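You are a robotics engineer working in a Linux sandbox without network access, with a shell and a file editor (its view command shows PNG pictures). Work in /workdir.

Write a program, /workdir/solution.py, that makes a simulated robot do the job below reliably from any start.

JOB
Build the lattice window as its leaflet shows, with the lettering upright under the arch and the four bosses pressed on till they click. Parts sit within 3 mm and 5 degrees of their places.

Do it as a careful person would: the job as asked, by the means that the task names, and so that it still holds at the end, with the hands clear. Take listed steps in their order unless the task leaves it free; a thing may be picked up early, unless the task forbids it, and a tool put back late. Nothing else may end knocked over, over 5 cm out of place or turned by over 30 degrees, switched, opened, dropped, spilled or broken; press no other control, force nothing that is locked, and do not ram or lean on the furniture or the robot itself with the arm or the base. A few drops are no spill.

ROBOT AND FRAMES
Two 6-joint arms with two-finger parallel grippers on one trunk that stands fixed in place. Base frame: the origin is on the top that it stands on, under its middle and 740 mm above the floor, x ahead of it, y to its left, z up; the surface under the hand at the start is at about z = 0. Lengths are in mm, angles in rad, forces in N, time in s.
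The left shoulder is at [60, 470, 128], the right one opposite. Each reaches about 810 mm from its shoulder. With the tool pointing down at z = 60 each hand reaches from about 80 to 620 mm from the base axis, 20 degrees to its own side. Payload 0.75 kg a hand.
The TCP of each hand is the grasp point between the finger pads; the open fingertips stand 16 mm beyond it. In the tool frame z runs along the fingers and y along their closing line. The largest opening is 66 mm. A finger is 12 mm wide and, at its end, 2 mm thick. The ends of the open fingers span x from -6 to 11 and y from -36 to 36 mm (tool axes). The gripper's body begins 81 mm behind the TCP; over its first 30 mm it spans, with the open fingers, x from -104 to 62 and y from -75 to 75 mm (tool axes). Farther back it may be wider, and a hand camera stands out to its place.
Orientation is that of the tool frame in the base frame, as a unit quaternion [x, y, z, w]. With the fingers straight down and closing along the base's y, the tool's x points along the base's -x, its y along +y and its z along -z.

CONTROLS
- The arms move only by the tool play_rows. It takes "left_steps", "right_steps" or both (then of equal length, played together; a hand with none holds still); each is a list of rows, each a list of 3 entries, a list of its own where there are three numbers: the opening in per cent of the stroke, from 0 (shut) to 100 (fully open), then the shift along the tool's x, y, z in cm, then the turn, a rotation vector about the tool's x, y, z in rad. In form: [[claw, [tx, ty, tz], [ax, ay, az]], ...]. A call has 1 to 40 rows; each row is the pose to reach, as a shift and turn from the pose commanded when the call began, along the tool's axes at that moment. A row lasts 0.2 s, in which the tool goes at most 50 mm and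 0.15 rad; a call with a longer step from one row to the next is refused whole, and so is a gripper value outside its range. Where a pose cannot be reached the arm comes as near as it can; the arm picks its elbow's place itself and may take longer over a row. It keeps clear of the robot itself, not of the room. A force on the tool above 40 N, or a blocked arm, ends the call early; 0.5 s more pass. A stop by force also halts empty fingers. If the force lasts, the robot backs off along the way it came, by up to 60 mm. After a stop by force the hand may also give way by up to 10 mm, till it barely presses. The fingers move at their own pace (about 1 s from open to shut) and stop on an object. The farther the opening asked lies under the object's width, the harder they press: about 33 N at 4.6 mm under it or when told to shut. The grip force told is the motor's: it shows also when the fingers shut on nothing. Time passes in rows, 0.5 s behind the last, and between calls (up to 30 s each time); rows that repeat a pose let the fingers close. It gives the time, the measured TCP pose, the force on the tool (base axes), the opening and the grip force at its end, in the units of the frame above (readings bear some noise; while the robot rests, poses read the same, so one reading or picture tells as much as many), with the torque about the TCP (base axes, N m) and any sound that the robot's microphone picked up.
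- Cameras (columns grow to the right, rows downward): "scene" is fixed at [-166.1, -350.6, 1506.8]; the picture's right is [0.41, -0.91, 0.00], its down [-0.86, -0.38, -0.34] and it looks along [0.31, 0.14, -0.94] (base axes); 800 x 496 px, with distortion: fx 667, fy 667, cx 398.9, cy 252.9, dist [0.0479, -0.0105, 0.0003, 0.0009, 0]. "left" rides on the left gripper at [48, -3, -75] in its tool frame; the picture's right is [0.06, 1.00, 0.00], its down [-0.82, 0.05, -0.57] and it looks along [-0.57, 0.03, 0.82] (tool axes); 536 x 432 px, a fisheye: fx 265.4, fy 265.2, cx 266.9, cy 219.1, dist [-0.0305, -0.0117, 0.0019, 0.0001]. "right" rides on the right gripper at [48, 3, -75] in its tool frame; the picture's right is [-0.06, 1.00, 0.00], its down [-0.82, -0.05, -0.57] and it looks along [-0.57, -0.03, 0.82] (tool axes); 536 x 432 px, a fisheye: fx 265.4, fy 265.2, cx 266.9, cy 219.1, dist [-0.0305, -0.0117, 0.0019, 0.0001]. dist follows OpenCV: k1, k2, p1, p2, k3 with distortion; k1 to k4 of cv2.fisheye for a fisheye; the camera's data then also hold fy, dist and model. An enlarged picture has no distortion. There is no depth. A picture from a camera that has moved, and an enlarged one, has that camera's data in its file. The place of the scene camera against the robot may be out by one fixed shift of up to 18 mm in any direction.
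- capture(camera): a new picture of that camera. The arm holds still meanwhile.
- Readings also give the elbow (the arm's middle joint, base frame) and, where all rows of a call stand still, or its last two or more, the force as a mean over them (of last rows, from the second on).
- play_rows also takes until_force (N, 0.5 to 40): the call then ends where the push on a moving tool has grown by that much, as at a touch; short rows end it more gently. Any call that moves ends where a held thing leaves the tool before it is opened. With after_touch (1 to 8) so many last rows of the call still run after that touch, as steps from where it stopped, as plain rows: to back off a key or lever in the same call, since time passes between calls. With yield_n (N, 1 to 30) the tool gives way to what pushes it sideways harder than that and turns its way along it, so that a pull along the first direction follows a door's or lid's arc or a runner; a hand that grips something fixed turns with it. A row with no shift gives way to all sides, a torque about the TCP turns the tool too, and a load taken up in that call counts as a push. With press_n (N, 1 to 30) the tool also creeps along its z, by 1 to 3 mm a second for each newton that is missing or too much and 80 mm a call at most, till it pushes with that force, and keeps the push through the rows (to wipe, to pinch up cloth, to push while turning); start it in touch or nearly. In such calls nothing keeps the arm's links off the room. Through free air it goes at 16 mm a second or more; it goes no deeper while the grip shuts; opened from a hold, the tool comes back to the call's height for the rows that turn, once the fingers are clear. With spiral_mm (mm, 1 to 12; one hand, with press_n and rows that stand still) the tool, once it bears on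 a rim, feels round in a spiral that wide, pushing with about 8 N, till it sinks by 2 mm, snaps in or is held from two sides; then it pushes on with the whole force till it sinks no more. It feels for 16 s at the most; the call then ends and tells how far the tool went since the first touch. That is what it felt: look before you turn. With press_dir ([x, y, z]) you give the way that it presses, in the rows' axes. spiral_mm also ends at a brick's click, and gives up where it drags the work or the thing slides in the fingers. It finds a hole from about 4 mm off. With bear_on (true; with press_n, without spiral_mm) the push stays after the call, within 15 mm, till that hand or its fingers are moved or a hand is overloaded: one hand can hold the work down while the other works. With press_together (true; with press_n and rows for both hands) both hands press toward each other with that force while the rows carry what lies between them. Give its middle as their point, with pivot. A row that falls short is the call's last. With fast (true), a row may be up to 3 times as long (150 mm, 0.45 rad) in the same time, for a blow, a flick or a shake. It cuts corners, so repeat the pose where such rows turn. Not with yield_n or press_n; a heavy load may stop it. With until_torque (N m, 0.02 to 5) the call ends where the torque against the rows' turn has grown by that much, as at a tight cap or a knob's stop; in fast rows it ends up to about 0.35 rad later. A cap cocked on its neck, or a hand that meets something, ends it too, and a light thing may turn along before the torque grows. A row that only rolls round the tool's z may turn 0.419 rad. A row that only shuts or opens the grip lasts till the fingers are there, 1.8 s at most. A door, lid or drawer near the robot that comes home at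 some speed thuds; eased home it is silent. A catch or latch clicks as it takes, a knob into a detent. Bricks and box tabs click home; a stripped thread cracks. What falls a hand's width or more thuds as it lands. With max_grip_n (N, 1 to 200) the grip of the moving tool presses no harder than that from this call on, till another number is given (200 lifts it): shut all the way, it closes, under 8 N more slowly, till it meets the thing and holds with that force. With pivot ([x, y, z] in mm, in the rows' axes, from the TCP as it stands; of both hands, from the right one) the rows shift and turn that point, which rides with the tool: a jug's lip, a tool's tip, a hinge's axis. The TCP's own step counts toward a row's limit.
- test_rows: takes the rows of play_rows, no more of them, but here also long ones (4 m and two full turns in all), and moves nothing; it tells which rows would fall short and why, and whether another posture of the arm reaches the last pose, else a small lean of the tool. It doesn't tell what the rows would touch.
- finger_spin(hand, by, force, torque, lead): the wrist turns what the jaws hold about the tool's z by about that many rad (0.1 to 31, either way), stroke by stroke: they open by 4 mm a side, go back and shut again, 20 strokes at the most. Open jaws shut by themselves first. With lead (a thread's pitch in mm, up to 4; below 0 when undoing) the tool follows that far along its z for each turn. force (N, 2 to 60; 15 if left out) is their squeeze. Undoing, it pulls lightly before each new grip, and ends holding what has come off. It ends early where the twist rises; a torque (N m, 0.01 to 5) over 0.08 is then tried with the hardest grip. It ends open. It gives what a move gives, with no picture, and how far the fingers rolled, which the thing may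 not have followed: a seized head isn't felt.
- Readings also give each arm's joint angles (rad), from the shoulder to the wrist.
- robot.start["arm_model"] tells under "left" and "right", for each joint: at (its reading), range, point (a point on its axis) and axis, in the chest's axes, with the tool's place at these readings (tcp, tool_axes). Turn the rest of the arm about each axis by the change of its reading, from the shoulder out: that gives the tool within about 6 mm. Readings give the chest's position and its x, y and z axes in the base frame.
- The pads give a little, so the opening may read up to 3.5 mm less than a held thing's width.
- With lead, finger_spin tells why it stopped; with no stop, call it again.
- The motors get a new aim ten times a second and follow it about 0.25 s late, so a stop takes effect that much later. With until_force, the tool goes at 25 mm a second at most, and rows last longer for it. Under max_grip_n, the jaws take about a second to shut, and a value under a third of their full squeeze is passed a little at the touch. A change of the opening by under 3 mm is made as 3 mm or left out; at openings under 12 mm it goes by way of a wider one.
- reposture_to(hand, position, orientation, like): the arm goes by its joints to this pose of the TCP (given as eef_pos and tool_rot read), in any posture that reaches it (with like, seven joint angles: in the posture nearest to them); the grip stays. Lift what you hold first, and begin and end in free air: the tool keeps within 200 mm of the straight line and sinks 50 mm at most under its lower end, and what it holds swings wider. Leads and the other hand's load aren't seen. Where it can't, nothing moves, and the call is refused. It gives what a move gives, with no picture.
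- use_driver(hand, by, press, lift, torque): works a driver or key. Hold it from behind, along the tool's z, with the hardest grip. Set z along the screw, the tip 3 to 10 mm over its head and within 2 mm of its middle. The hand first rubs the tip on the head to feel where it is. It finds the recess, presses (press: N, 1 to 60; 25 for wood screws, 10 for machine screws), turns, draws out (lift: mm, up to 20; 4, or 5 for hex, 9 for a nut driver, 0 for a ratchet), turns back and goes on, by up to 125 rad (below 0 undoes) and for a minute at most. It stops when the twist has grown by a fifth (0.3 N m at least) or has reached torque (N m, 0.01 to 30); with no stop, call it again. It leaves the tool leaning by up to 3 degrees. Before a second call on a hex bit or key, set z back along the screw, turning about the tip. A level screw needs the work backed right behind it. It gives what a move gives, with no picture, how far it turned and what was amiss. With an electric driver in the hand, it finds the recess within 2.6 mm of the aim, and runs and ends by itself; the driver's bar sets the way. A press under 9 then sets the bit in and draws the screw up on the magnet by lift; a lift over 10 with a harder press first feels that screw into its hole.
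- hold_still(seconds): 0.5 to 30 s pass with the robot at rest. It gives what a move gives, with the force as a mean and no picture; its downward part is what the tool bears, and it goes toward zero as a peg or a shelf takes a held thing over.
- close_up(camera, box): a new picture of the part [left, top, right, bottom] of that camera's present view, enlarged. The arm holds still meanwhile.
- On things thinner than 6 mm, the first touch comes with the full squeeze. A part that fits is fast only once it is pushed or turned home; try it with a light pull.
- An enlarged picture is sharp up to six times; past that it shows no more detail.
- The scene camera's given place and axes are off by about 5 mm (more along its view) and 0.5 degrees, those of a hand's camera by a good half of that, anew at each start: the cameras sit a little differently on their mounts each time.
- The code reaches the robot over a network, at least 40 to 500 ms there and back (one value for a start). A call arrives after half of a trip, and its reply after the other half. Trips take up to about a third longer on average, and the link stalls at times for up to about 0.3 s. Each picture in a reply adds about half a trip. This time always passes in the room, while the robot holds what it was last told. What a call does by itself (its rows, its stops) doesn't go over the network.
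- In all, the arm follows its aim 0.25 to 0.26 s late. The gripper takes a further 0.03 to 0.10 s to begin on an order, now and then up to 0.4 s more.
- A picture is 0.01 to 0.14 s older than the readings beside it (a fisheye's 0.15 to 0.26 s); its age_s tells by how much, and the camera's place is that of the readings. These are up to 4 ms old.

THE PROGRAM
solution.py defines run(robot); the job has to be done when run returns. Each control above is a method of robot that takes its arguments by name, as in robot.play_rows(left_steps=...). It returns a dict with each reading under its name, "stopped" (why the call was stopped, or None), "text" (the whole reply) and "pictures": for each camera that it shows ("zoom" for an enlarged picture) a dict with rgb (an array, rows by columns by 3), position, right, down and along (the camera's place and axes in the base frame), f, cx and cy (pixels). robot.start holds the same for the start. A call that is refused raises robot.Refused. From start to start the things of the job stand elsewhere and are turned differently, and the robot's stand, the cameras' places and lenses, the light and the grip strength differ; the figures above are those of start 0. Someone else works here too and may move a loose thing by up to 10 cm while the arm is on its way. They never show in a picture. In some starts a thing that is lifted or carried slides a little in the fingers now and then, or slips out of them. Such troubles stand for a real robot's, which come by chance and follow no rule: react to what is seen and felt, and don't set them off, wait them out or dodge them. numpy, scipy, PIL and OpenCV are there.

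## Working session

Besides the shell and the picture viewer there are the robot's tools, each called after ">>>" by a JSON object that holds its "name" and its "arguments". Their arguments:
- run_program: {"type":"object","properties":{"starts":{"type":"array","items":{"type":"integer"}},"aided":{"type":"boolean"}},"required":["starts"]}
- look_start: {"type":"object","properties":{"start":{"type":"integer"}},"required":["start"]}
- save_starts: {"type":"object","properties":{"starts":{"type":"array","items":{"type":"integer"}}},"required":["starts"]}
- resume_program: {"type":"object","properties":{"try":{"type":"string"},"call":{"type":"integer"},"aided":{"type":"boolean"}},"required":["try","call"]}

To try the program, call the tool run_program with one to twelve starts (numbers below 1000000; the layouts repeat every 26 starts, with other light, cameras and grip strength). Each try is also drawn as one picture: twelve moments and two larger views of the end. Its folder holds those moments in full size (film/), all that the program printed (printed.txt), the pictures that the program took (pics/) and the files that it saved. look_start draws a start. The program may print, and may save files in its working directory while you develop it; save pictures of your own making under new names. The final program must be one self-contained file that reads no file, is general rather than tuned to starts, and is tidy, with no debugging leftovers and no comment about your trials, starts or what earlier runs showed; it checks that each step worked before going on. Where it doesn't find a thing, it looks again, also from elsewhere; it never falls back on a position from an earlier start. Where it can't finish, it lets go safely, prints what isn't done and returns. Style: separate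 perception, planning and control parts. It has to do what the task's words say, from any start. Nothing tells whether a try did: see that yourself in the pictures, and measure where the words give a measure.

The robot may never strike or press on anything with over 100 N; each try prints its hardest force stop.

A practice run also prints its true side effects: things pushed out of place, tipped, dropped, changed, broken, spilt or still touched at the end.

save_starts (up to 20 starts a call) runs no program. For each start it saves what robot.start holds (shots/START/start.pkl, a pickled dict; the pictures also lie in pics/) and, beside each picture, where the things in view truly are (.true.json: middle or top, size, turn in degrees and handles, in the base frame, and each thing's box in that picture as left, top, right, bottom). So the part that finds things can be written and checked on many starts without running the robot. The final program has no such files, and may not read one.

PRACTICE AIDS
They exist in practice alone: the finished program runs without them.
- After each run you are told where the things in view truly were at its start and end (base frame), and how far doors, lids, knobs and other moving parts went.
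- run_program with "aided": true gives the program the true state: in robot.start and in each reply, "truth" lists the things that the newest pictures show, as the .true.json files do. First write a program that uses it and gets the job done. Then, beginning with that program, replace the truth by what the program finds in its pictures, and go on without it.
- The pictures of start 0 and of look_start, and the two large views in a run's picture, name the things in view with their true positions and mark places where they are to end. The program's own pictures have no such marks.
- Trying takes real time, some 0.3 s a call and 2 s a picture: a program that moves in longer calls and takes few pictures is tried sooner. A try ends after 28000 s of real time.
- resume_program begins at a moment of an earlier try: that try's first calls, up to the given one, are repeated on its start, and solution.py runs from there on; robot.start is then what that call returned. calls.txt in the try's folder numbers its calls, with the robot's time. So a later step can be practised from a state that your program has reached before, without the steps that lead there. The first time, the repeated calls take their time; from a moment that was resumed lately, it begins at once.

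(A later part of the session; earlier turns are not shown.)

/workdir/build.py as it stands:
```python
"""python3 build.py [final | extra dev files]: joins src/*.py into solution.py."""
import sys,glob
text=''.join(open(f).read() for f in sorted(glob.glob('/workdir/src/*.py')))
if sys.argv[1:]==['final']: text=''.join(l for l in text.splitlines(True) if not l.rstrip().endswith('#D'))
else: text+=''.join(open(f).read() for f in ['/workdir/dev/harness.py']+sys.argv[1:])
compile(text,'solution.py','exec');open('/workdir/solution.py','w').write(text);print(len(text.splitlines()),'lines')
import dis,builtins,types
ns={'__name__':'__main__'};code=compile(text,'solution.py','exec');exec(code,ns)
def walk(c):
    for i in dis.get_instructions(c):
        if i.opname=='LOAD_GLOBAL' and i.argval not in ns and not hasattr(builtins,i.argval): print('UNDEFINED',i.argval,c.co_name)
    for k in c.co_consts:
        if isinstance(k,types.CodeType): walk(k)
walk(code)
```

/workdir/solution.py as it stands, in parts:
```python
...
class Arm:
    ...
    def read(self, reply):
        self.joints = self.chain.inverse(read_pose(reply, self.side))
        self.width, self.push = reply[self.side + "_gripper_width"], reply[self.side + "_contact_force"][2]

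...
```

```bash
cd /workdir && awk '$1>=293 && $1<=486' runs/043_start87/notes.txt | cut -c1-170
```

```text
293 CHECKPOINT t 491.10 cpu 29.73
293 MOVE flowered bar right 1.93 seat 0 from [ 289.2 -315.4] to [303.2 69.5] grip 19.00 0.00
295   part 0.83 206.00 [ 0.9 -0.8 -0.4 0. 0.7 -1.7]
296    appr [-0.5 1.7] 2.15 -1.25 -0.36 [ -3.9 4.7 -2.3 19. 0.8 -14.9]
297    appr [-1.4 0.6] 1.68 -0.96 -0.65 [ 0. -1.6 5.5 7.3 -5.1 0.2]
298   part 0.80 192.00 [-0.7 0. 0.1 0.2 -1.1 0.8]
299   at grip [-0. 1. -1.1 -4.7 2.4 0.7]
300   width 11.10
302   held 0.71 0.74 165.00 [0.4 0.1 0.4 1.1 2.1 4.2]
306   held 0.70 0.72 144.15 [-0.1 -0.1 0.2 -0.7 -1.5 -2.3]
307    appr [ 6.9 -3.7] 8.36 -4.99 -1.55 [ -4.1 5.6 1.8 -24.2 -1.7 8.2]
308    appr [-1.2 -0.6] 1.44 -3.30 -2.88 [ 2.2 4.6 1.3 -1.5 2.5 -0.4]
309    appr [-1.6 -0.1] 1.60 -3.00 -2.93 [ 3. -3. 15.6 -1.1 -10.6 4.1]
310    appr [ 0.1 -1.1] 1.31 -3.68 -3.32 [-0.8 -0.5 12.6 0. -7.3 -3.7]
311    appr [-0.9 0.2] 0.99 -0.09 -0.02 [ 2.3 2.9 -5.5 -1.8 6.4 -0. ]
312   frame 0.61 351.02 [-0.7 -0.2 -0.2 -0.6 -4.4 0.6]
313   held 0.76 0.77 161.30 [ 0.1 0.2 0.2 -2.2 0.7 0.2]
314    appr [0.5 1. ] 1.50 0.69 0.80 [-0.7 1.8 -6. 2.1 1. 3.5]
315    appr [2.2 1.7] 2.84 -1.83 -1.25 [ -1.3 11.5 -16.8 -2.4 2.5 -3. ]
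316    appr [ 4.8 -4.5] 6.83 -2.07 -1.79 [-8.6 -2.2 10.8 -5.1 0.5 -4.5]
317    appr [-3.2 0.9] 3.49 -1.74 -0.98 [ 4.2 -2.7 9.3 4.3 -4.7 0.1]
318    appr [-1.6 1.2] 2.03 0.76 1.03 [ 3.8 -2.6 2.2 -0.6 -1.8 3.9]
319    appr [0.8 3.1] 3.21 3.00 3.37 [ 0.3 8.4 -26.8 1.7 10.7 0.8]
320    appr [ 2.1 -3.3] 4.39 -2.50 -1.86 [-2.6 -0.2 8. -7.6 2.3 3.7]
321    appr [-1.6 -0.8] 2.30 -2.85 -1.74 [ -0.4 -8. 22.6 6.2 -11.7 -10.8]
321   hover [ 1.6 0.8 16.7 -0.1 -6.7 10. ]
322   peck [ 1.3 -1.3 15.3 -4.1 -4.5 6. ]
325    appr [-0.8 2.6] 2.72 1.58 1.70 [ 2.4 7.6 -20.3 2. 9.3 2.9]
326    appr [-0.6 -1.6] 1.99 -7.83 -7.57 [ 1.2 4.2 17.6 -3.2 -12.1 5.1]
327    appr [-1.2 0.2] 1.26 0.34 1.45 [-0.5 -3. 2.4 6.9 1.6 -2.4]
328   frame 0.61 347.73 [-0.2 -0.5 -0.1 -0.6 -2.6 7.9]
329   held 0.77 0.78 152.50 [ -0.7 0.3 1.4 -1. 62.9 -11.7]
330    appr [-0.5 0.1] 0.78 -0.53 0.44 [ 3.5 -1.3 2.7 -6.9 0.1 -2.1]
331    appr [1.1 0.5] 1.45 0.77 1.14 [ -2. 8.6 -20. 2.1 12.5 3.7]
332    appr [ 0.2 -1.2] 1.85 -9.77 -8.96 [ -1.1 8.4 14.8 0.7 -14.1 6. ]
333    appr [-0.2 -0.9] 0.95 -8.60 -7.73 [-0.1 11.3 5.1 -0.1 -5.2 -0.4]
334    appr [ 1. -0.5] 1.19 0.66 1.05 [-2.6 -0.4 -2. 2. 3.9 -3.7]
335    appr [-0.5 1.2] 1.41 4.05 4.43 [ 0.7 4.8 -23.6 3. 18. 3. ]
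336    appr [ 0.4 -1.8] 2.18 -5.05 -4.61 [ -2. -5.7 27.1 0.2 -16.2 -7. ]
337    appr [0.5 1.2] 1.71 4.92 5.78 [ -0.7 -17.6 16.4 2.1 -12.6 -6.5]
337   hover [ -0.5 -1.2 24.4 -13.9 4.2 5. ]
338   peck [ -0.6 -3.9 18.7 -15.6 14.3 3.3]
341    appr [0.5 1.8] 2.15 2.64 3.33 [ 1.3 5.3 -20.3 -1.7 9.8 5. ]
342    appr [-0.6 -1.1] 1.57 -6.97 -6.77 [ 1.8 5.4 12.3 -3.7 -8.5 5.4]
343    appr [-1. -1.1] 1.72 -1.49 -0.68 [ 0.3 -1. 5.4 1.5 3.2 -3. ]
344   frame 0.61 349.62 [ 0.2 -0.2 0.1 0.9 -1.7 6.6]
345   held 0.74 0.75 151.35 [ 0.1 -0.1 -0.1 -0.7 -17.4 6.2]
346    appr [-0.9 1.9] 2.19 4.37 4.56 [ 1.2 -5.8 -3.7 4.5 1.5 0.2]
347    appr [ 0.2 -1.8] 2.20 -3.45 -2.90 [ 0.4 -7.7 25.7 -4.7 -14.8 4. ]
348    appr [0.9 0.8] 1.40 2.50 2.77 [-1.2 -2.8 -3.3 1.1 1.2 -4.4]
349    appr [0.7 2.1] 2.28 3.52 4.52 [ 0.9 -3.1 -7.3 -1. -0.1 1.9]
350    appr [ 0.1 -1.6] 1.79 -3.10 -2.55 [-1.4 -2.7 14.5 0.8 -6.1 0.6]
351    appr [-0.1 2.3] 2.43 5.62 6.00 [ 0.6 -4.4 -10.8 3.4 4.5 1.9]
352    appr [-0.6 1. ] 1.40 -1.07 -0.20 [ 4.2 7.2 -11.6 -6.5 6.8 1.1]
353    appr [-0.8 -1. ] 1.41 -5.05 -3.80 [-0.7 4.1 6.6 3.7 -1.5 -2.6]
353   hover [ 1.3 1.4 14.6 6.5 -7.2 1.5]
354   peck [ 1.1 0.8 16.7 4.4 -7.1 3.3]
357    appr [-0.2 -0.4] 0.50 0.42 1.28 [ 1.7 -10.8 18.2 -4.2 -10.5 -0.1]
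358   frame 0.59 370.82 [ 0.3 -0.3 -0.1 0.8 -2.2 5.6]
359   held 0.76 0.78 153.35 [ 0.1 0. -0.6 -0.4 -15.8 1.3]
360    appr [0.3 0.6] 0.69 0.59 1.68 [ -2.2 8.3 -20.1 6. 15. -1.2]
361    appr [1.1 1.4] 1.83 0.93 1.17 [ 0.2 14.5 -31.5 -2.1 18.8 -0.5]
362    appr [ 5.2 -2.8] 6.61 -3.09 -2.18 [ -8. -5. 18.9 -5.1 -15.4 5.7]
363    appr [-2.2 -0.9] 2.45 -3.62 -3.08 [ 3. -3.1 17.1 0. -7. 0.7]
364    appr [-0.4 1.4] 2.11 1.76 2.25 [-0.3 -4.3 1.5 5.4 -2.8 -8.1]
365    appr [-1.4 0.1] 1.47 0.22 0.46 [ 3.3 -3.2 5. -2.1 -0.2 1.5]
366    appr [0.8 0.5] 1.02 3.20 3.34 [-1.9 -4.7 -1.9 2.8 1.9 -3.4]
367    appr [0. 1.4] 1.59 1.37 1.67 [ 1. 1.5 -8. 0.2 2.6 3.5]
367   hover [-0.6 -1.6 20.5 -3.6 1.6 -2.6]
368   peck [ -0.7 -2.7 16.9 -13.5 5.8 5.9]
371    appr [1.3 0.3] 1.54 -1.60 -0.82 [ -3.4 7.7 -11.2 4.1 6. -8.9]
372    appr [ 0.1 -0.8] 0.99 0.10 0.69 [ 1.2 -2.4 3.4 -4.8 1.7 3.6]
373   frame 0.60 360.62 [ 0.2 -0. 0.1 0.9 -2.5 7.2]
374   held 0.76 0.76 160.15 [-0.2 -0.1 0.3 -0.1 15.5 2.6]
375    appr [-1.3 0.2] 1.35 -2.58 -2.46 [ 2.4 -5.4 18.9 -0.2 -14.3 3.4]
376    appr [ 1.4 -0.7] 1.65 -0.00 0.33 [ -2.3 7.1 -14.3 -0.8 13.1 -3.8]
377    appr [-1.1 2.8] 3.48 3.48 4.11 [ 3.2 -3.8 -5.1 1.8 -2.1 9.3]
378    appr [1.2 1.4] 1.92 3.16 3.99 [ 0.1 1.1 -13.9 -2.4 6.9 -1.4]
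379    appr [-0.5 -0. ] 0.74 -2.92 -1.99 [-0.9 2. 4.2 4.4 -2.3 -7.3]
380    appr [ 0. -1.] 1.12 -3.55 -3.42 [ 0.4 0. 11.7 -2.6 -6.9 1.7]
381    appr [ 0.6 -0.2] 0.70 -1.17 -1.05 [-0.8 -2. 7.5 -0.3 -6.2 0.7]
381   hover [-1.1 0.6 17.9 -0.6 0.6 -1.9]
382   peck [-0.7 -0.3 15. -0.6 0.6 -1.8]
385    appr [-0.2 -0.3] 0.49 -7.02 -6.07 [ -1.1 5.5 11. 3.6 -10.9 -4.1]
386    appr [-0.3 -0.8] 0.86 -6.43 -5.74 [ 0.1 6.4 7.8 0.3 -5.9 -0.6]
387    appr [-1.2 1.5] 2.06 0.62 0.74 [ 3.2 3.8 -9.7 -0.2 4.9 5.5]
388   frame 0.61 358.38 [ 0.2 0.1 0.1 0.2 -1.4 5.5]
389   held 0.75 0.75 159.00 [ 0.1 -0.1 -0.2 -1. -11.7 3.5]
390    appr [ 0.2 -0.4] 0.56 2.77 2.85 [-0.4 -1.4 -6.8 -0.3 9.9 0.9]
391    appr [ 0.4 -1.5] 1.75 -6.67 -6.36 [ -0.1 -1.7 25.2 -3.7 -18.8 1.6]
392    appr [2.3 1.9] 3.14 5.16 6.60 [ -1. -2.8 -13.7 -3. 4.3 -3.6]
393    appr [-2.2 1.1] 2.64 -0.07 0.65 [ 2.5 -2.5 3.6 4.9 -1.5 -0.8]
394    appr [ 1.4 -0.5] 1.71 0.79 1.73 [-0.5 -4.4 4.6 -5.1 -2.7 4.2]
395    appr [-0.5 -1.7] 1.79 -5.08 -4.27 [ -0.9 -2.5 20.3 1.8 -10.7 -0.9]
396    appr [1.9 1.5] 2.61 8.62 9.05 [ -2.4 1. -31.3 1.7 22.1 1.9]
397    appr [ 0.4 -0.7] 1.04 -1.86 -1.40 [-1.3 1.8 1.9 0.7 0.9 -4.6]
397   hover [ 0.1 0.3 17.4 3.5 -2.5 3.1]
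398   peck [ 0.3 -0.8 15.4 1.5 -2.4 3.2]
400 MISHAP the flowered bar does not go in
405   held 0.71 0.71 161.00 [ 0. 0.2 -0. 2.3 3.9 -4.5]
406    appr [-2.1 0.8] 2.43 0.42 0.60 [ 1.8 -7.6 7.8 6.5 -4.7 2.1]
419   blob flowered bar 0 0.73 [ 288.3 -277.4 0. ] 162.15
419   blob flowered bar 1 0.25 [479.1 44.1 12.3] 35.47
419   blob flowered bar 1 0.18 [ 592.6 -313.5 0. ] 30.00
419   FOUND [('flowered bar', 0, 0.73, [288.0, -277.0, 0.0], 0)]
425   blob flowered bar 0 0.77 [ 288.3 -277.5 0. ] 164.08
425   blob flowered bar 0 0.18 [393.9 -33.9 9.4] 36.77
425   blob flowered bar 0 0.05 [ 582.3 -311.9 0. ] 30.00
425   blob flowered bar 1 0.09 [ 152.1 -140.1 0. ] 28.28
425   FOUND [('flowered bar', 0, 0.77, [288.0, -277.0, 0.0], 0)]
426 CHECKPOINT t 741.30 cpu 39.46
426 MOVE flowered bar right 2.72 seat 0 from [ 288.3 -277.5] to [303.2 69.5] grip -19.00 0.15
428   part 0.85 226.00 [-0.3 0.1 -0.5 0. -0.4 0.2]
429    appr [-0.1 0.2] 0.30 -0.62 -0.33 [-3.5 2.2 -0.9 7.6 -0.1 -8. ]
430   part 0.76 226.00 [ 0. -0.3 0. 0.2 -2.5 -0.6]
431   at grip [ 0.6 1.3 -1.2 -3.4 -4.3 -0.7]
432   width 11.10
434   held 0.67 0.68 187.00 [-0. 0.2 0.3 -0.2 -3.3 -4.5]
437   held 0.72 0.72 178.15 [-0.3 -0.1 0. -0.7 6.2 1.6]
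438    appr [ 0.7 -0.8] 1.22 -0.64 -0.46 [-1.2 -0. 1.9 -2. -0.1 1.8]
439   frame 0.63 416.41 [ 0.4 -0.3 -0.3 0.2 -1.8 3.3]
440   held 0.81 0.82 167.30 [ 0. 0.1 0.2 -1.7 -2.1 1.2]
441    appr [0.3 0.2] 0.66 -1.26 -1.05 [-0.8 3.9 -3.9 0.2 1.9 -6.4]
442    appr [ 0.9 -0.4] 1.20 -0.55 -0.04 [-2.6 4. -7.1 2. 6.1 1.2]
443    appr [-0.7 -0.2] 0.75 -4.14 -3.26 [ 3.6 6.7 0.3 -8.1 -0.5 3.8]
444    appr [-1.3 -0.5] 1.45 -4.47 -4.21 [ 2. 4.6 5.6 -1.7 -3.6 3.6]
445    appr [-1.1 -0.6] 1.51 -2.80 -1.87 [ 0. 3.9 -0.5 2.6 3.8 -5.8]
446    appr [ 0.2 -0.1] 0.39 -3.19 -3.01 [ 0. 4.3 2.4 -2.2 -4.7 3.6]
447    appr [-0.9 -0.9] 1.30 -4.57 -4.01 [ 0. 2. 10. 1. -7.1 -0.5]
448    appr [1. 2.] 2.26 3.92 4.12 [ -2. 1.2 -15.9 3.6 7.4 -3.1]
448   hover [ 1. 2. 23. 7.9 0.7 -0.4]
449   peck [-0.4 0.2 11. 1.8 -5. 0.1]
450   down [-0.2 0.5 2.7 8.1 -7.2 -2.7]
453    appr [ 0.1 -0.8] 1.00 -3.81 -3.30 [ 0.6 -0.1 12.6 -4.3 -11. 5.2]
454    appr [-0.7 -1.1] 1.36 3.26 3.42 [-0.1 -8.7 5. 0.7 4.2 -0. ]
455    appr [-0.6 1.6] 1.92 7.16 7.84 [ 1.7 -9.7 -6.3 0.1 6. 3.1]
456    appr [0.7 2.3] 2.43 6.18 6.42 [ -2. -5.9 -10. 5.6 2.9 -3.2]
457    appr [-0.8 1. ] 1.51 0.56 1.42 [ 4.1 6.1 -14.1 -6.6 11. 6.6]
458   frame 0.63 429.81 [-0.7 -0.3 -0.2 0.5 -2. -1.1]
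459   held 0.81 0.81 181.00 [-0. 0.1 -0. -1.7 6.5 3.8]
460    appr [-0.7 0.3] 1.20 -2.98 -2.34 [-0.6 0.8 6.7 3.8 -7.5 -7.9]
461    appr [ 1. -0.9] 1.48 -2.90 -2.51 [-1.2 2.3 5. -3.6 -4.9 2.6]
462    appr [ 1.4 -0.5] 1.56 0.92 0.95 [-3.1 -1.5 -0.4 0.1 0.7 -2.9]
463    appr [-1.2 0.2] 1.24 -0.18 0.46 [ 0.3 -1.5 1.6 3.7 0.4 0.2]
464    appr [-1.4 0.6] 1.87 -1.50 -1.14 [ 3.2 -0.1 4.8 -2.8 -4.3 -3.5]
465    appr [ 0.3 -0.7] 1.12 0.02 0.08 [-0.5 1. -2.1 -1.6 4.3 3.8]
466    appr [-0.1 0.4] 0.54 0.33 0.64 [-0.7 0.9 -3.7 2. 2.5 -2.9]
466   hover [-0.1 0.4 19.5 0.8 1.8 1.5]
467   peck [-0.3 1.1 15.5 2.7 -2.2 2. ]
470    appr [ 0.6 -1.1] 1.41 1.09 1.48 [-1.2 -6.7 8.7 -2.2 -3.4 2. ]
471   frame 0.62 420.87 [-0.6 -0.3 -0.2 -0.1 -1.1 -0.9]
472   held 0.81 0.82 171.65 [-0.1 -0. -0. -1.2 2.5 1.5]
473    appr [0.1 2.3] 2.57 2.49 2.68 [ 0.2 1.8 -12. 1.8 3.4 -4. ]
474    appr [-1.1 -0.2] 1.18 -1.78 -1.48 [ 1.3 2.4 0.5 -0. 1. 4.4]
475    appr [ 0.8 -0.6] 1.29 -0.84 -0.44 [-0.8 0.6 1.2 -3.3 0.1 -5.4]
476    appr [-1.3 -0.1] 1.34 0.98 1.62 [-0.1 -8.1 10.3 4.8 -5.5 0.5]
477    appr [0.5 0.7] 0.92 1.75 2.16 [ 0.4 3.5 -13. -2.8 9.9 0.5]
478    appr [-0.6 0.2] 0.73 -1.09 -0.80 [ -0.3 -4.3 11.1 2.5 -10.6 3.3]
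478   hover [-0.1 0.5 18.1 5.2 1.4 -2.4]
479   peck [-0.2 0.7 10.3 -4.8 -0.2 -3.1]
480   down [ 0.1 0.7 0.8 -4.8 -0.2 -2.5]
485   frame 0.67 761.61 [-0.7 -0. 0.9 0.5 -1.2 0.5]
485  SEATED 0.88 194.00 [ 0.3 0.2 0.2 -0.3 1.7 0.4]
486 CHECKPOINT t 840.00 cpu 41.26
486 MOVE jamb right 0.14 seat 1 from [ 279.4 -370.6] to [303.9 -90.5] grip 0.00 0.00
```

```bash
cd /workdir && cat src/h_job.py
```

```text
class Crew:
    """Both arms, of which one works while the other waits over its own side of the table."""

    def __init__(self, robot):
        self.arms = {side: Arm(robot, side) for side in SIDES}
        self.bench = Bench([arm.chain.shoulder for arm in self.arms.values()])

    def use(self, side):
        self.park(self.arms[SIDES[side == SIDES[0]]])
        return self.arms[side]

    def park(self, arm):
        waiting = hand_pose(arm.chain.shoulder + (260, 0, 80))
        if norm((arm.tool - waiting)[:3, 3]) > 40:
            self.travel(arm, waiting)

    def travel(self, arm, goal):
        """Keeps clear of what is tall. A boss is carried round the lattice, out of which no finger could get it."""
        points, height, step = np.vstack([BODY_POINTS, finger_points(OPEN)]), 95, 38
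        if arm.load:
            points, height, step = np.vstack([points, arm.load.points]), 85, 28
        hazards = [(points, Obstacles(self.bench.tall()))]
        if arm.load and arm.load.part.kind == "boss":
            hazards.append((TIP[None], Obstacles([(Bench.OVER_PANE, self.bench.frame)])))
        route = plan_route(arm.chain, arm.target, goal, height, hazards)
        if route is None:
            raise Mishap(f"the {arm.side} arm finds no way")
        if arm.load:
            arm.move(route.pop(0), step=15)
        arm.move(*route, step=step)

    def look_from(self, arm, tool):
        """A picture with the tool at this pose, or None if the arm doesn't get there."""
        points = apply(tool, np.vstack([BODY_POINTS, finger_points(OPEN)]))
        if arm.chain.joints_for(tool, 0.12) is not None and Obstacles(self.bench.tall()).clearance(points) > 35:
            with suppress(Mishap):
                self.travel(arm, tool)
                return arm.look()
        return None


# ======================================================================================
# The job
# ======================================================================================

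NEAR_VIEW = [110, 0, 426, 316]


class Scout:
    """Takes the cameras to where they can see the frame and the parts."""

    # Views of the frame from which an arm learns its errors: turn and lean of the hand, height of its tips.
    FRAME_VIEWS = ((0, 0, 170), (0.8, 0.1, 130), (1.7, 0, 100), (2.6, 0, 130), (1.2, 0.4, 90), (0, 0.45, 80),
                   (0, -0.15, 100), (-0.9, 0, 150), (-1.7, 0.3, 90), (-2.6, 0, 100))
    # Views of the table: bearing from the shoulder towards the robot's middle, distance, turn of the hand.
    TOURS = (((1.3, 430, 0), (0.75, 450, 0), (0.1, 450, 0), (-0.6, 300, 0), (0.3, 240, 0), (1.25, 240, 0)),
             ((1.4, 240, 1.4), (0.6, 240, 1.4), (-0.3, 240, 1.4), (-1.2, 260, 0), (-0.5, 470, 0), (0.4, 470, 0.8),
              (1.0, 470, -0.8), (1.6, 330, 0)))

    def __init__(self, robot, crew):
        self.robot, self.crew, self.bench = robot, crew, crew.bench

    def tour(self, side, views, height=200):
        """Yields a picture from high above the table for each of the views that the arm can take up."""
        arm = self.crew.use(side)
        arm.opening, inward = OPEN, -np.sign(arm.chain.shoulder[1])
        for bearing, distance, turn in views:
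            for nearer in range(0, 200, 40):
                spot = rot(inward * bearing * UP) @ (max(distance - nearer, 240), 0, height)
                view = hand_pose(arm.chain.shoulder * (1, 1, 0) + spot, inward * (bearing + turn))
                if picture := self.crew.look_from(arm, view):
                    yield picture
                    break

    def find_frame(self):
        frame = find_frame(Picture(self.robot.capture(camera="scene")["pictures"]["scene"]))
        pictures = (picture for side in SIDES for picture in self.tour(side, ((1.0, 380, 0), (0.6, 280, 0))))
        while frame is None:
            picture = next(pictures, None)
            if picture is None:
                raise Mishap("the window frame is nowhere to be seen")
            frame = find_frame(picture, 2.0)
        self.bench.frame = frame

    def sight_frame(self, arm, picture, others=(), slack=0.5):
        """Where a hand's picture shows the frame. The arm learns from that."""
        doubt = arm.chain.doubt(picture.joints, self.bench.frame) + np.diag([slack] * 3 + [slack / 200] * 3) ** 2
        reaches = (40, 20, 10, 5, 4) if np.trace(doubt) > 10 else (10, 5, 4)
        fit = fit_pose([picture], self.bench.assembly, self.bench.frame, np.linalg.cholesky(doubt), others, reaches)
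        note('  frame', fit.score, fit.count, tw(inv(self.bench.frame) @ fit.pose))  #D
        if fit.score < 0.45 or fit.count < 30:
            return self.bench.frame
        arm.chain.learn(picture, fit, self.bench.frame)
        return fit.pose

    def calibrate(self, arm):
        """Looks at the frame from many sides, and gives the pictures."""
        towards = (self.bench.frame[:3, 3] - arm.chain.shoulder) * (1, 1, 0)
        bearing, pictures = np.arctan2(towards[1], towards[0]), []
        for turn, lean, height in self.FRAME_VIEWS:
            for back in range(0, 200, 20):
                view = hand_pose(self.bench.frame[:3, 3] - back * unit(towards) + height * UP, bearing + turn, lean)
                if picture := self.crew.look_from(arm, view):
                    pictures.append(picture)
                    self.sight_frame(arm, picture, slack=2)
                    break
        if len(arm.chain.sightings) < 4:
            raise Mishap(f"the {arm.side} camera does not make out the frame")
        for picture in pictures:
            picture.pose = arm.chain.camera(picture.joints)
        return pictures

    def explore(self):
        for arm in self.crew.arms.values():
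            self.crew.park(arm)
        self.find_frame()
        pictures = []
        for side in SIDES[::-1]:
            pictures += self.calibrate(self.crew.use(side))[::3]
            pictures += self.tour(side, self.TOURS[0])
        self.bench.shoulders = [apply(arm.chain.base, arm.chain.shoulder) for arm in self.crew.arms.values()]
        self.bench.take_stock(pictures, after_mishap=False)
        if self.bench.lacks(SHAPES) or self.bench.leaflet is None:
            pictures += [picture for side in SIDES for picture in self.tour(side, self.TOURS[1])]
            self.bench.take_stock(pictures, after_mishap=False)

    def views_of(self, part, turns, height):
        arm = min(self.crew.arms.values(), key=lambda arm: norm(part.pose[:3, 3] - arm.chain.shoulder))
        x, y, _ = part.pose[:3, 3] - arm.chain.shoulder
        bearing = -np.sign(arm.chain.shoulder[1]) * np.arctan2(y, x)
        return list(self.tour(arm.side, [(bearing, min(np.hypot(x, y), 530), turn) for turn in turns], height))

    def search(self, near=None, everywhere=True):
        """Seeks the parts that are lacking, first from high above and then close to what seems to be one."""
        pictures = self.views_of(near, (-1.3, 0, 1.3), 200) if near else []
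        if everywhere or not pictures:
            pictures += [picture for side in SIDES for picture in self.tour(side, sum(self.TOURS, ()))]
        found = self.bench.take_stock(pictures, after_mishap=True)
        for part in found:
            self.bench.loose.remove(part)
            pictures += self.views_of(part, (1.8, 0.5, -0.8), (100 if part.kind == "boss" else 170) + part.pose[2, 3])
        if found:
            self.bench.take_stock(pictures, after_mishap=True)

    def look_for(self, part, everywhere=False):
        """Forgets where a part was believed to lie, and finds it anew."""
        self.bench.loose.remove(part)
        self.search(part, everywhere)


class Builder:
    """Takes the parts to their seats one by one, checks each step, and tries again where one failed."""

    PATIENCE = 8

    def __init__(self, robot):
        self.robot = robot  #D
        self.crew = Crew(robot)
        self.bench, self.scout = self.crew.bench, Scout(robot, self.crew)
        self.planner = Planner(self.bench, {side: arm.chain for side, arm in self.crew.arms.items()})
        self.stubborn, self.faults = [], []

    def relocate(self, arm, part, slack):
        """Finds a part on the table anew, close to where it is believed to lie."""
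        picture = arm.look()
        fit = fit_along([picture], part.shape, part.pose, part.spread(slack, slack / 190), self.bench.work(),
                        (30, 15, 5, 4) if slack > 2 else (10, 5, 4), part.shifts(2 * slack))
        note('  part', fit.score, fit.count, tw(inv(part.pose) @ fit.pose))  #D
        if fit.score < Part.LEAST_SCORE:
            part.score = fit.score
            raise Mishap(f"the {part.kind} is not where it was")
        if part.kind != "boss" and not part.perched and not part.tipped:
            arm.chain.learn(picture, fit, level(fit.pose), (100, 100, 0.3, 0.02, 0.002, 1))
        part.pose = settle(fit.pose) if part.perched else level(fit.pose)
        if part.kind == "sill" and not part.tipped:
            note('  lettering', lettering_sense(picture, fit.pose))  #D
            part.pose = part.pose @ flat(0, 0, 0, 0 if lettering_sense(picture, fit.pose) > 0 else np.pi)

    def sight_load(self, arm, picture, others=()):
        """Finds the held part anew. Unless it has slid along the pads, it sits as deep as it was gripped."""
        load, fits = arm.load, []
        to_tip = inv(load.pose) @ pose(TIP - 5 * UP)
        for slack, depth, reaches, shifts in ((1, 0.15, (20, 10, 5, 4), (0,)), (3, 3, (45, 20, 10, 5, 4), (0, -8, 8))):
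            pivot = 0.01 if load.part.kind == "boss" else 0.03 * slack
            spread = np.array([twist_of(to_tip @ motion(step) @ inv(to_tip)) for step in
                               np.diag([1.5 * slack, 0.6, depth, 0.01, pivot, 0.008])]).T
            fits.append(fit_along([picture], load.part.shape, arm.tool @ load.pose, spread, others, reaches, shifts))
        fit = first_unless_beaten(fits, 0.05)
        note('  held', fits[0].score, fits[1].score, fit.count, tw(inv(arm.tool @ load.pose) @ fit.pose))  #D
        if fit.score < 0.35:
            raise Mishap(f"the {load.part.kind} does not show between the fingers")
        load.pose = inv(arm.tool) @ fit.pose

    def inspect(self, arm, part, grip):
        """Looks at a part from above its grip. Tells whether it still lies as was planned for."""
        planned, arm.opening = part.footprint(), OPEN
        self.crew.travel(arm, shifted(part.pose @ grip.tool, 70 * UP))
        self.relocate(arm, part, 6)
        return norm(part.footprint() - planned).max() < 13

    def pick(self, arm, part, grip):
        obstacles = Obstacles(self.bench.bodies(but=part))
        arm.opening = max((grip.width + play for play in (14, 11, 8, 6)), key=lambda opening:
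                          min(2.5, obstacles.clearance(apply(part.pose @ grip.tool, finger_points(opening)))))
        tolerance = (arm.opening - grip.width) / 8
        for _ in range(3):
            arm.approach(shifted(part.pose @ grip.tool, 20 * UP), finger_points(grip.width), tolerance)
            self.relocate(arm, part, 1.5)
            if norm((part.pose @ grip.tool - arm.tool)[:2, 3]) < tolerance + 0.5:
                break
        short = arm.lower_to((part.pose @ grip.tool)[2, 3], 6)
        note('  at grip', tw(inv(part.pose @ grip.tool) @ arm.tool))  #D
        if short > 4:
            raise Mishap(f"the fingers do not get down beside the {part.kind}")
        arm.grasp(part, part.pose, grip)
        arm.rise(22, 6)
        self.sight_load(arm, arm.look(NEAR_VIEW))

    def scoop(self, arm, part, grip):
        """Takes up a part that lies askew with fingers wide open. They turn it flat between them as they shut."""
        tool, arm.opening = part.pose @ grip.tool, min(OPEN, grip.width + 20)
        self.crew.travel(arm, shifted(tool, 40 * UP))
        arm.approach(shifted(tool, 30 * UP), TIP[None], 1.5)
        arm.lower_to(tool[2, 3], 5)
        arm.set_opening(0)
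        arm.grasp(part, part.pose, replace(grip, width=max(arm.width, 12)))
        arm.rise(22, 6)

    def lay_down(self, arm, goal):
        load = arm.load
        self.crew.travel(arm, load.tool_for(goal, 30))
        with suppress(Mishap):
            self.sight_load(arm, arm.look(NEAR_VIEW))
        arm.approach(load.tool_for(goal, 20), load.points, 3)
        if arm.lower_to(load.tool_for(goal, 0)[2, 3], 4) > 6:
            raise Mishap(f"something lies under the {load.part.kind}")
        load.part.pose = level(arm.tool @ load.pose)
        arm.release()

    def take_offered(self, arm, part, grip):
        """Takes hold of a tipped part that the other hand holds out, a quarter turn further round."""
        turned, arm.opening = part.turned_back(), grip.width + 20
        self.crew.travel(arm, turned.pose @ grip.tool @ pose(-70 * UP))
        arm.move(turned.pose @ grip.tool @ pose(-30 * UP), step=12)
        fit = fit_along([arm.look()], turned.shape, turned.pose, [3, 3, 3, 0.01, 0.02, 0.02], self.bench.work(),
                        (30, 15, 5, 4), turned.shifts(6))
        note('  offered', fit.score, fit.count, tw(inv(turned.pose) @ fit.pose))  #D
        if fit.score < 0.3:
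            raise Mishap(f"the {arm.side} camera does not make out the {part.kind}")
        for back in (12, 0):
            arm.move(fit.pose @ grip.tool @ pose(-back * UP), step=5)
        arm.look()  #D
        note('  at grip', tw(inv(fit.pose @ grip.tool) @ arm.tool))  #D
        arm.grasp(part, fit.pose, grip)
        part.posture, part.pose = turned.posture, fit.pose

    def pass_on(self, giver, move):
        """Hands a tipped part to the other arm, which lays it down."""
        taker = self.crew.arms[move.then.side]
        self.crew.travel(giver, giver.load.tool_for(move.goal, 0))
        self.sight_load(giver, giver.look(NEAR_VIEW), self.bench.work())
        move.part.pose = giver.tool @ giver.load.pose
        try:
            self.take_offered(taker, move.part, move.then.grip)
        finally:
            (giver if taker.load else taker).back_off()
        self.sight_load(self.crew.use(taker.side), taker.look(NEAR_VIEW), self.bench.work())
        self.free_hand(taker)

    def lower_into(self, arm, seat):
        """Aligns the held part over its seat by eye, and feels whether it goes in. Gives the seat as it was seen."""
        load, kind = arm.load, arm.load.part.kind
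        goal, entry = self.bench.frame @ seat, ENTRY[kind]
        self.crew.travel(arm, load.tool_for(goal, entry + 30))
        self.sight_load(arm, arm.look(), self.bench.work())
        for x, y in ((0, 0), (0, 0), (0.5, 0.3), (-0.5, -0.3), (-0.5, 0.4), (0.5, -0.4)):
            if arm.chain.joints_for(load.tool_for(goal, entry + 15), 0.05) is None:
                raise Mishap(f"the {kind} has turned between the fingers")
            arm.approach(load.tool_for(goal, entry + 4), load.points, 1.5)
            goal = self.scout.sight_frame(arm, arm.look(), [(load.part.shape, arm.tool @ load.pose)]) @ seat
            self.sight_load(arm, arm.look(NEAR_VIEW), self.bench.work())
            arm.approach(load.tool_for(goal @ flat(x, y), entry + 3), load.points, 0.45)
            note('  hover', tw(inv(goal) @ arm.tool @ load.pose))  #D
            arm.lower(arm.height_over(goal) - entry + 5.5, 3)
            note('  peck', tw(inv(goal) @ arm.tool @ load.pose))  #D
            if arm.height_over(goal) < entry - 2.5:
                arm.lower(entry - 2.5, 4)
                note('  down', tw(inv(goal) @ arm.tool @ load.pose))  #D
                if arm.height_over(goal) < (5 if kind == "boss" else 2):
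                    return goal
            arm.look()  #D
            arm.move(load.tool_for(goal, entry + 10), step=5)
        raise Mishap(f"the {kind} does not go in")

    def sight_seated(self, arm, part, seat):
        """Finds a part in its seat or with an end on the rim. Gives its pose in the seat's axes."""
        picture = arm.look()
        frame = self.scout.sight_frame(arm, picture, [(part.shape, self.bench.frame @ seat)])
        rim = 0 if part.kind == "boss" else ENTRY[part.kind] / 2
        guesses = [pose(abs(z) * UP, rot((0, z / part.shape.high[0], 0))) for z in sorted({0, -rim, rim}, key=abs)]
        spread = [1, 1, 0.7 if rim else 3, 0.005, 0.004, 0.01]
        fit = first_unless_beaten([fit_pose([picture], part.shape, frame @ seat @ guess, spread,
                                            self.bench.assembly.bodies(frame), (15, 8, 4, 4)) for guess in guesses])
        note(' SEATED', fit.score, fit.count, tw(inv(frame @ seat) @ fit.pose))  #D
        if fit.score < 0.4:
            raise Mishap(f"the {part.kind} does not show in its seat")
        part.pose = fit.pose
        return inv(frame @ seat) @ fit.pose

    def press(self, arm, boss, seat):
        """Presses a boss down with the shut fingertips. Tells whether it clicked."""
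        for attempt in range(3):
            boss.pose = self.bench.frame @ seat
            move = self.planner.press(boss, arm.side)
            if arm.clicked() or move.grip is None:
                break
            arm = self.crew.use(move.side)
            arm.opening, arm.heard = OPEN, ""
            self.planner.avoid(arm.side, boss.pose @ move.grip.tool)
            self.crew.travel(arm, shifted(boss.pose @ move.grip.tool, 35 * UP))
            touch = self.scout.sight_frame(arm, arm.look(), [(boss.shape, boss.pose)]) @ seat @ move.grip.tool
            arm.set_opening(0)
            arm.approach(shifted(touch, 6 * UP), TIP[None], 0.7)
            with suppress(Mishap):
                arm.press_home(touch, phase=2 * attempt)
            arm.move(shifted(touch, 15 * UP), step=6)
        return arm.clicked()

    def insert(self, arm, move):
        """Puts the held part in its seat. If it doesn't go home it counts as loose, and is taken off again."""
        part, seat, arm.heard = move.part, inv(self.bench.frame) @ move.goal, ""
        part.pose = self.lower_into(arm, seat)
        arm.release()
        arm.opening = OPEN
        arm.rise(35, 15)
        miss = self.sight_seated(arm, part, seat)
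        if apply(miss, underside_points(part.shape))[:, 2].max() > 9:
            note('UNSEATED')  #D
            return
        if part.kind == "boss" and not self.press(arm, part, seat):
            self.stubborn.append(move.seat)
            if self.stubborn.count(move.seat) < 3:
                return
            self.faults.append("a boss has not clicked")
        self.bench.assembly.members.append((part.shape, seat @ level(miss)))
        self.bench.loose.remove(part)
        self.bench.empty[part.kind].remove(move.seat)

    def perform(self, move):
        arm, part = self.crew.use(move.side), move.part
        planned, fallen = part.pose @ move.grip.tool, part.fallen
        if part.askew and move.seat is None:
            self.scoop(arm, part, move.grip)
        elif self.inspect(arm, part, move.grip):
            self.pick(arm, part, move.grip)
        else:
            self.planner.avoid(move.side, planned)
            return
        if move.seat is not None:
            self.insert(arm, move)
            return
        if move.then:
            self.pass_on(arm, move)
        else:
            self.lay_down(arm, move.goal)
        if fallen:
            self.scout.look_for(part)

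    def free_hand(self, arm):
        """Lays down what the hand still holds, and draws it back."""
        for _ in range(4):
            if arm.load:
                part = arm.load.part
                move = self.planner.aside(part, [arm.side], [Grip(inv(arm.load.pose), arm.width, 0)])
                goal = part.pose if move.goal is None else move.goal
                self.planner.avoid(arm.side, arm.load.tool_for(goal, 0))
                with suppress(Mishap):
                    self.lay_down(self.crew.use(arm.side), goal)
        for _ in range(3):
            with suppress(Mishap):
                if arm.load or arm.tool[2, 3] < 110:
                    arm.release()
                break

    def recover(self, move, failures):
        """After a mishap: frees the hands, and finds out where the part is now.

        If it keeps turning up where a close look doesn't make it out, it is taken to lie askew.
        """
        held = self.crew.arms[move.side].load
        self.planner.avoid(move.side, (move.goal if held else move.part.pose) @ move.grip.tool)
        self.crew.arms[move.side].look()  #D
        for arm in self.crew.arms.values():
            self.free_hand(arm)
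        if move.part in self.bench.loose:
            with suppress(Mishap):
                self.scout.look_for(move.part, everywhere=failures % 3 == 0)
        for part in self.bench.stock(move.part.kind):
            if failures % 2 == 0 and part.is_at(move.part):
                part.score = min(part.score, move.part.score)

    def choose_move(self, kind):
        """The next move towards seating a part of this kind. Where there is none, the parts are sought anew."""
        for _ in range(3):
            if self.bench.lacks([kind]):
                with suppress(Mishap):
                    self.scout.search()
            move = self.planner.next_move(kind)
            if move:
                return move
            self.bench.loose = [part for part in self.bench.loose if part.kind != kind]
        raise Mishap(f"no {kind} lies within reach")

    def fill_next_seat(self, kind):
        count, failures = len(self.bench.empty[kind]), 0
        for _ in range(4 * self.PATIENCE):
            checkpoint(self)  #D
            move = self.choose_move(kind)
            note('MOVE', move.part.kind, move.side, move.cost, 'seat', move.seat, 'from', move.part.pose[:2, 3], 'to', move.goal[:2, 3], 'grip', apply(move.grip.tool, TIP)[0], np.arccos(-move.grip.tool[2, 2]))  #D
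            try:
                self.perform(move)
            except Mishap as mishap:
                note('MISHAP', mishap)  #D
                print(f"Trying again, since {mishap}.")
                failures += 1
                self.recover(move, failures)
            if len(self.bench.empty[kind]) < count:
                return
            if failures == self.PATIENCE:
                break
        raise Mishap(f"too many tries with a {kind} failed")

    def build(self):
        for kind, seats in self.bench.empty.items():
            while seats:
                self.fill_next_seat(kind)

    def stand_back(self):
        for arm in self.crew.arms.values():
            with suppress(Mishap):
                self.free_hand(arm)
                self.crew.park(arm)


def run(robot):
    builder = Builder(robot)
    try:
        builder.scout.explore()
        builder.build()
    except Mishap as mishap:
        left = ", ".join(f"{len(seats)} x {kind}" for kind, seats in builder.bench.empty.items() if seats)
        builder.faults.append(f"{mishap}; not in place: {left}")
    finally:
        builder.stand_back()
    print(f"The window is not finished: {'; '.join(builder.faults)}." if builder.faults else "The window is built.")
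```

```bash
cd /workdir && python3 build.py final && wc -l solution.py && grep -n "#D\|note(\|open(\|pickle\|checkpoint\|truth\|print(" solution.py; python3 -m pyflakes solution.py 2>&1 | head; python3 -c "import ast;ast.parse(open('solution.py').read())"; sed -n 1,60p solution.py; cp solution.py dev/final_044.py
```

```text
2205 lines
2205 solution.py
833:        points = part.footprint()
1003:    def footprint(self):
1196:    def learn(self, picture, fit, truth, unknown=(0,) * 6):
1197:        """Takes in that a body seen as in fit stands at truth, give or take unknown."""
1199:        self.sightings.append((picture.joints, inv(picture.pose) @ fit.pose, truth, np.linalg.inv(scatter)))
1516:                and after.clearance(part.footprint(), 2) < min(10, before.clearance(part.footprint(), 2) - 3)]
1960:        planned, arm.opening = part.footprint(), OPEN
1963:        return norm(part.footprint() - planned).max() < 13
2174:                print(f"Trying again, since {mishap}.")
2205:    print(f"The window is not finished: {'; '.join(builder.faults)}." if builder.faults else "The window is built.")
python3.13: No module named pyflakes
"""Builds the lattice window: three long bars, four flowered bars, two jambs, sill, lintel, four bosses.

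The arms are soft and their readings are millimetres off, while the joints of the kit leave under
a millimetre of play. So every part is steered by the hand camera, which measures the held part
and the frame in the same picture.

Parts of this file: geometry, the kit, perception, planning, control, the job.
Lengths are in mm, angles in rad; a pose is a 4 x 4 matrix.
"""
import itertools
from contextlib import suppress
from dataclasses import dataclass, replace
from functools import cached_property, lru_cache

import cv2
import numpy as np
from scipy import ndimage
from scipy.optimize import linear_sum_assignment
from scipy.spatial.transform import Rotation

# ======================================================================================
# Geometry
# ======================================================================================

SIDES = ("left", "right")
UP = np.array([0.0, 0.0, 1.0])
TIP = np.array([3.0, 0.0, 16.0])


def rot(vector):
    return cv2.Rodrigues(np.array(vector, float))[0]


def rotvec(matrix):
    return Rotation.from_matrix(matrix).as_rotvec()


def pose(place=(0, 0, 0), axes=None):
    T = np.eye(4)
    T[:3, 3] = place
    if axes is not None:
        T[:3, :3] = axes
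    return T


def flat(x, y, z=0.0, yaw=0.0):
    return pose((x, y, z), rot((0, 0, yaw)))


def inv(T):
    return pose(-T[:3, :3].T @ T[:3, 3], T[:3, :3].T)


def apply(T, points):
    return np.asarray(points) @ T[:3, :3].T + T[:3, 3]


def shifted(T, by):
    return pose(T[:3, 3] + by, T[:3, :3])
```

```bash
cd /workdir && grep -n "#" solution.py | grep -v "=====" | cut -c1-150
```

```text
22:# Geometry
110:# The kit: shapes of the parts (origin in the middle of the underside, x along the part)
381:# The shapes of a part upright, on its side and upside down. A boss then leans on its rim or stands on its cap.
385:# The leaflet's steps in their order: the seats of each kind of part, in the frame's axes.
393:# How far above its seat a part first meets the rim of its slot or the tip of its pin.
398:# Perception
401:# Stretches colours away from that of the table, from which pine differs in hue more than in brightness.
405:# The inner outline of a finger in the tool's axes, with y counted from its pad.
712:            # What is grey is mostly the robot or the leaflet, and may hide what another picture shows.
740:            # The frame's walnut is as red as that only where it is dark.
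746:            # The sheen on top of a bar takes from its colour what it adds to its lightness.
1097:# Planning
1105:    # How large the errors may be: shift and tilt of the base, zeros of the joints, shift and turn of the camera.
1315:# The ways to stand the shut fingertips on a boss. A leaning hand would push sideways and jam it on its pin.
1320:# The places along each wooden part at which the fingers may take it, and what each costs.
1323:# How far the hand may lean back to seat a part, or just to fetch it out of a corner, and what that costs.
1381:    # How far the hand rolls a boss in each posture: on to its side, and from there till it falls upright.
1549:# Control
1578:    # By how much the command has to lead each joint while its angle falls, and while it rises.
1580:    # How far each joint has to run for its friction to be the same each time.
1812:# The job
1821:    # Views of the frame from which an arm learns its errors: turn and lean of the hand, height of its tips.
1824:    # Views of the table: bearing from the shoulder towards the robot's middle, distance, turn of the hand.
```

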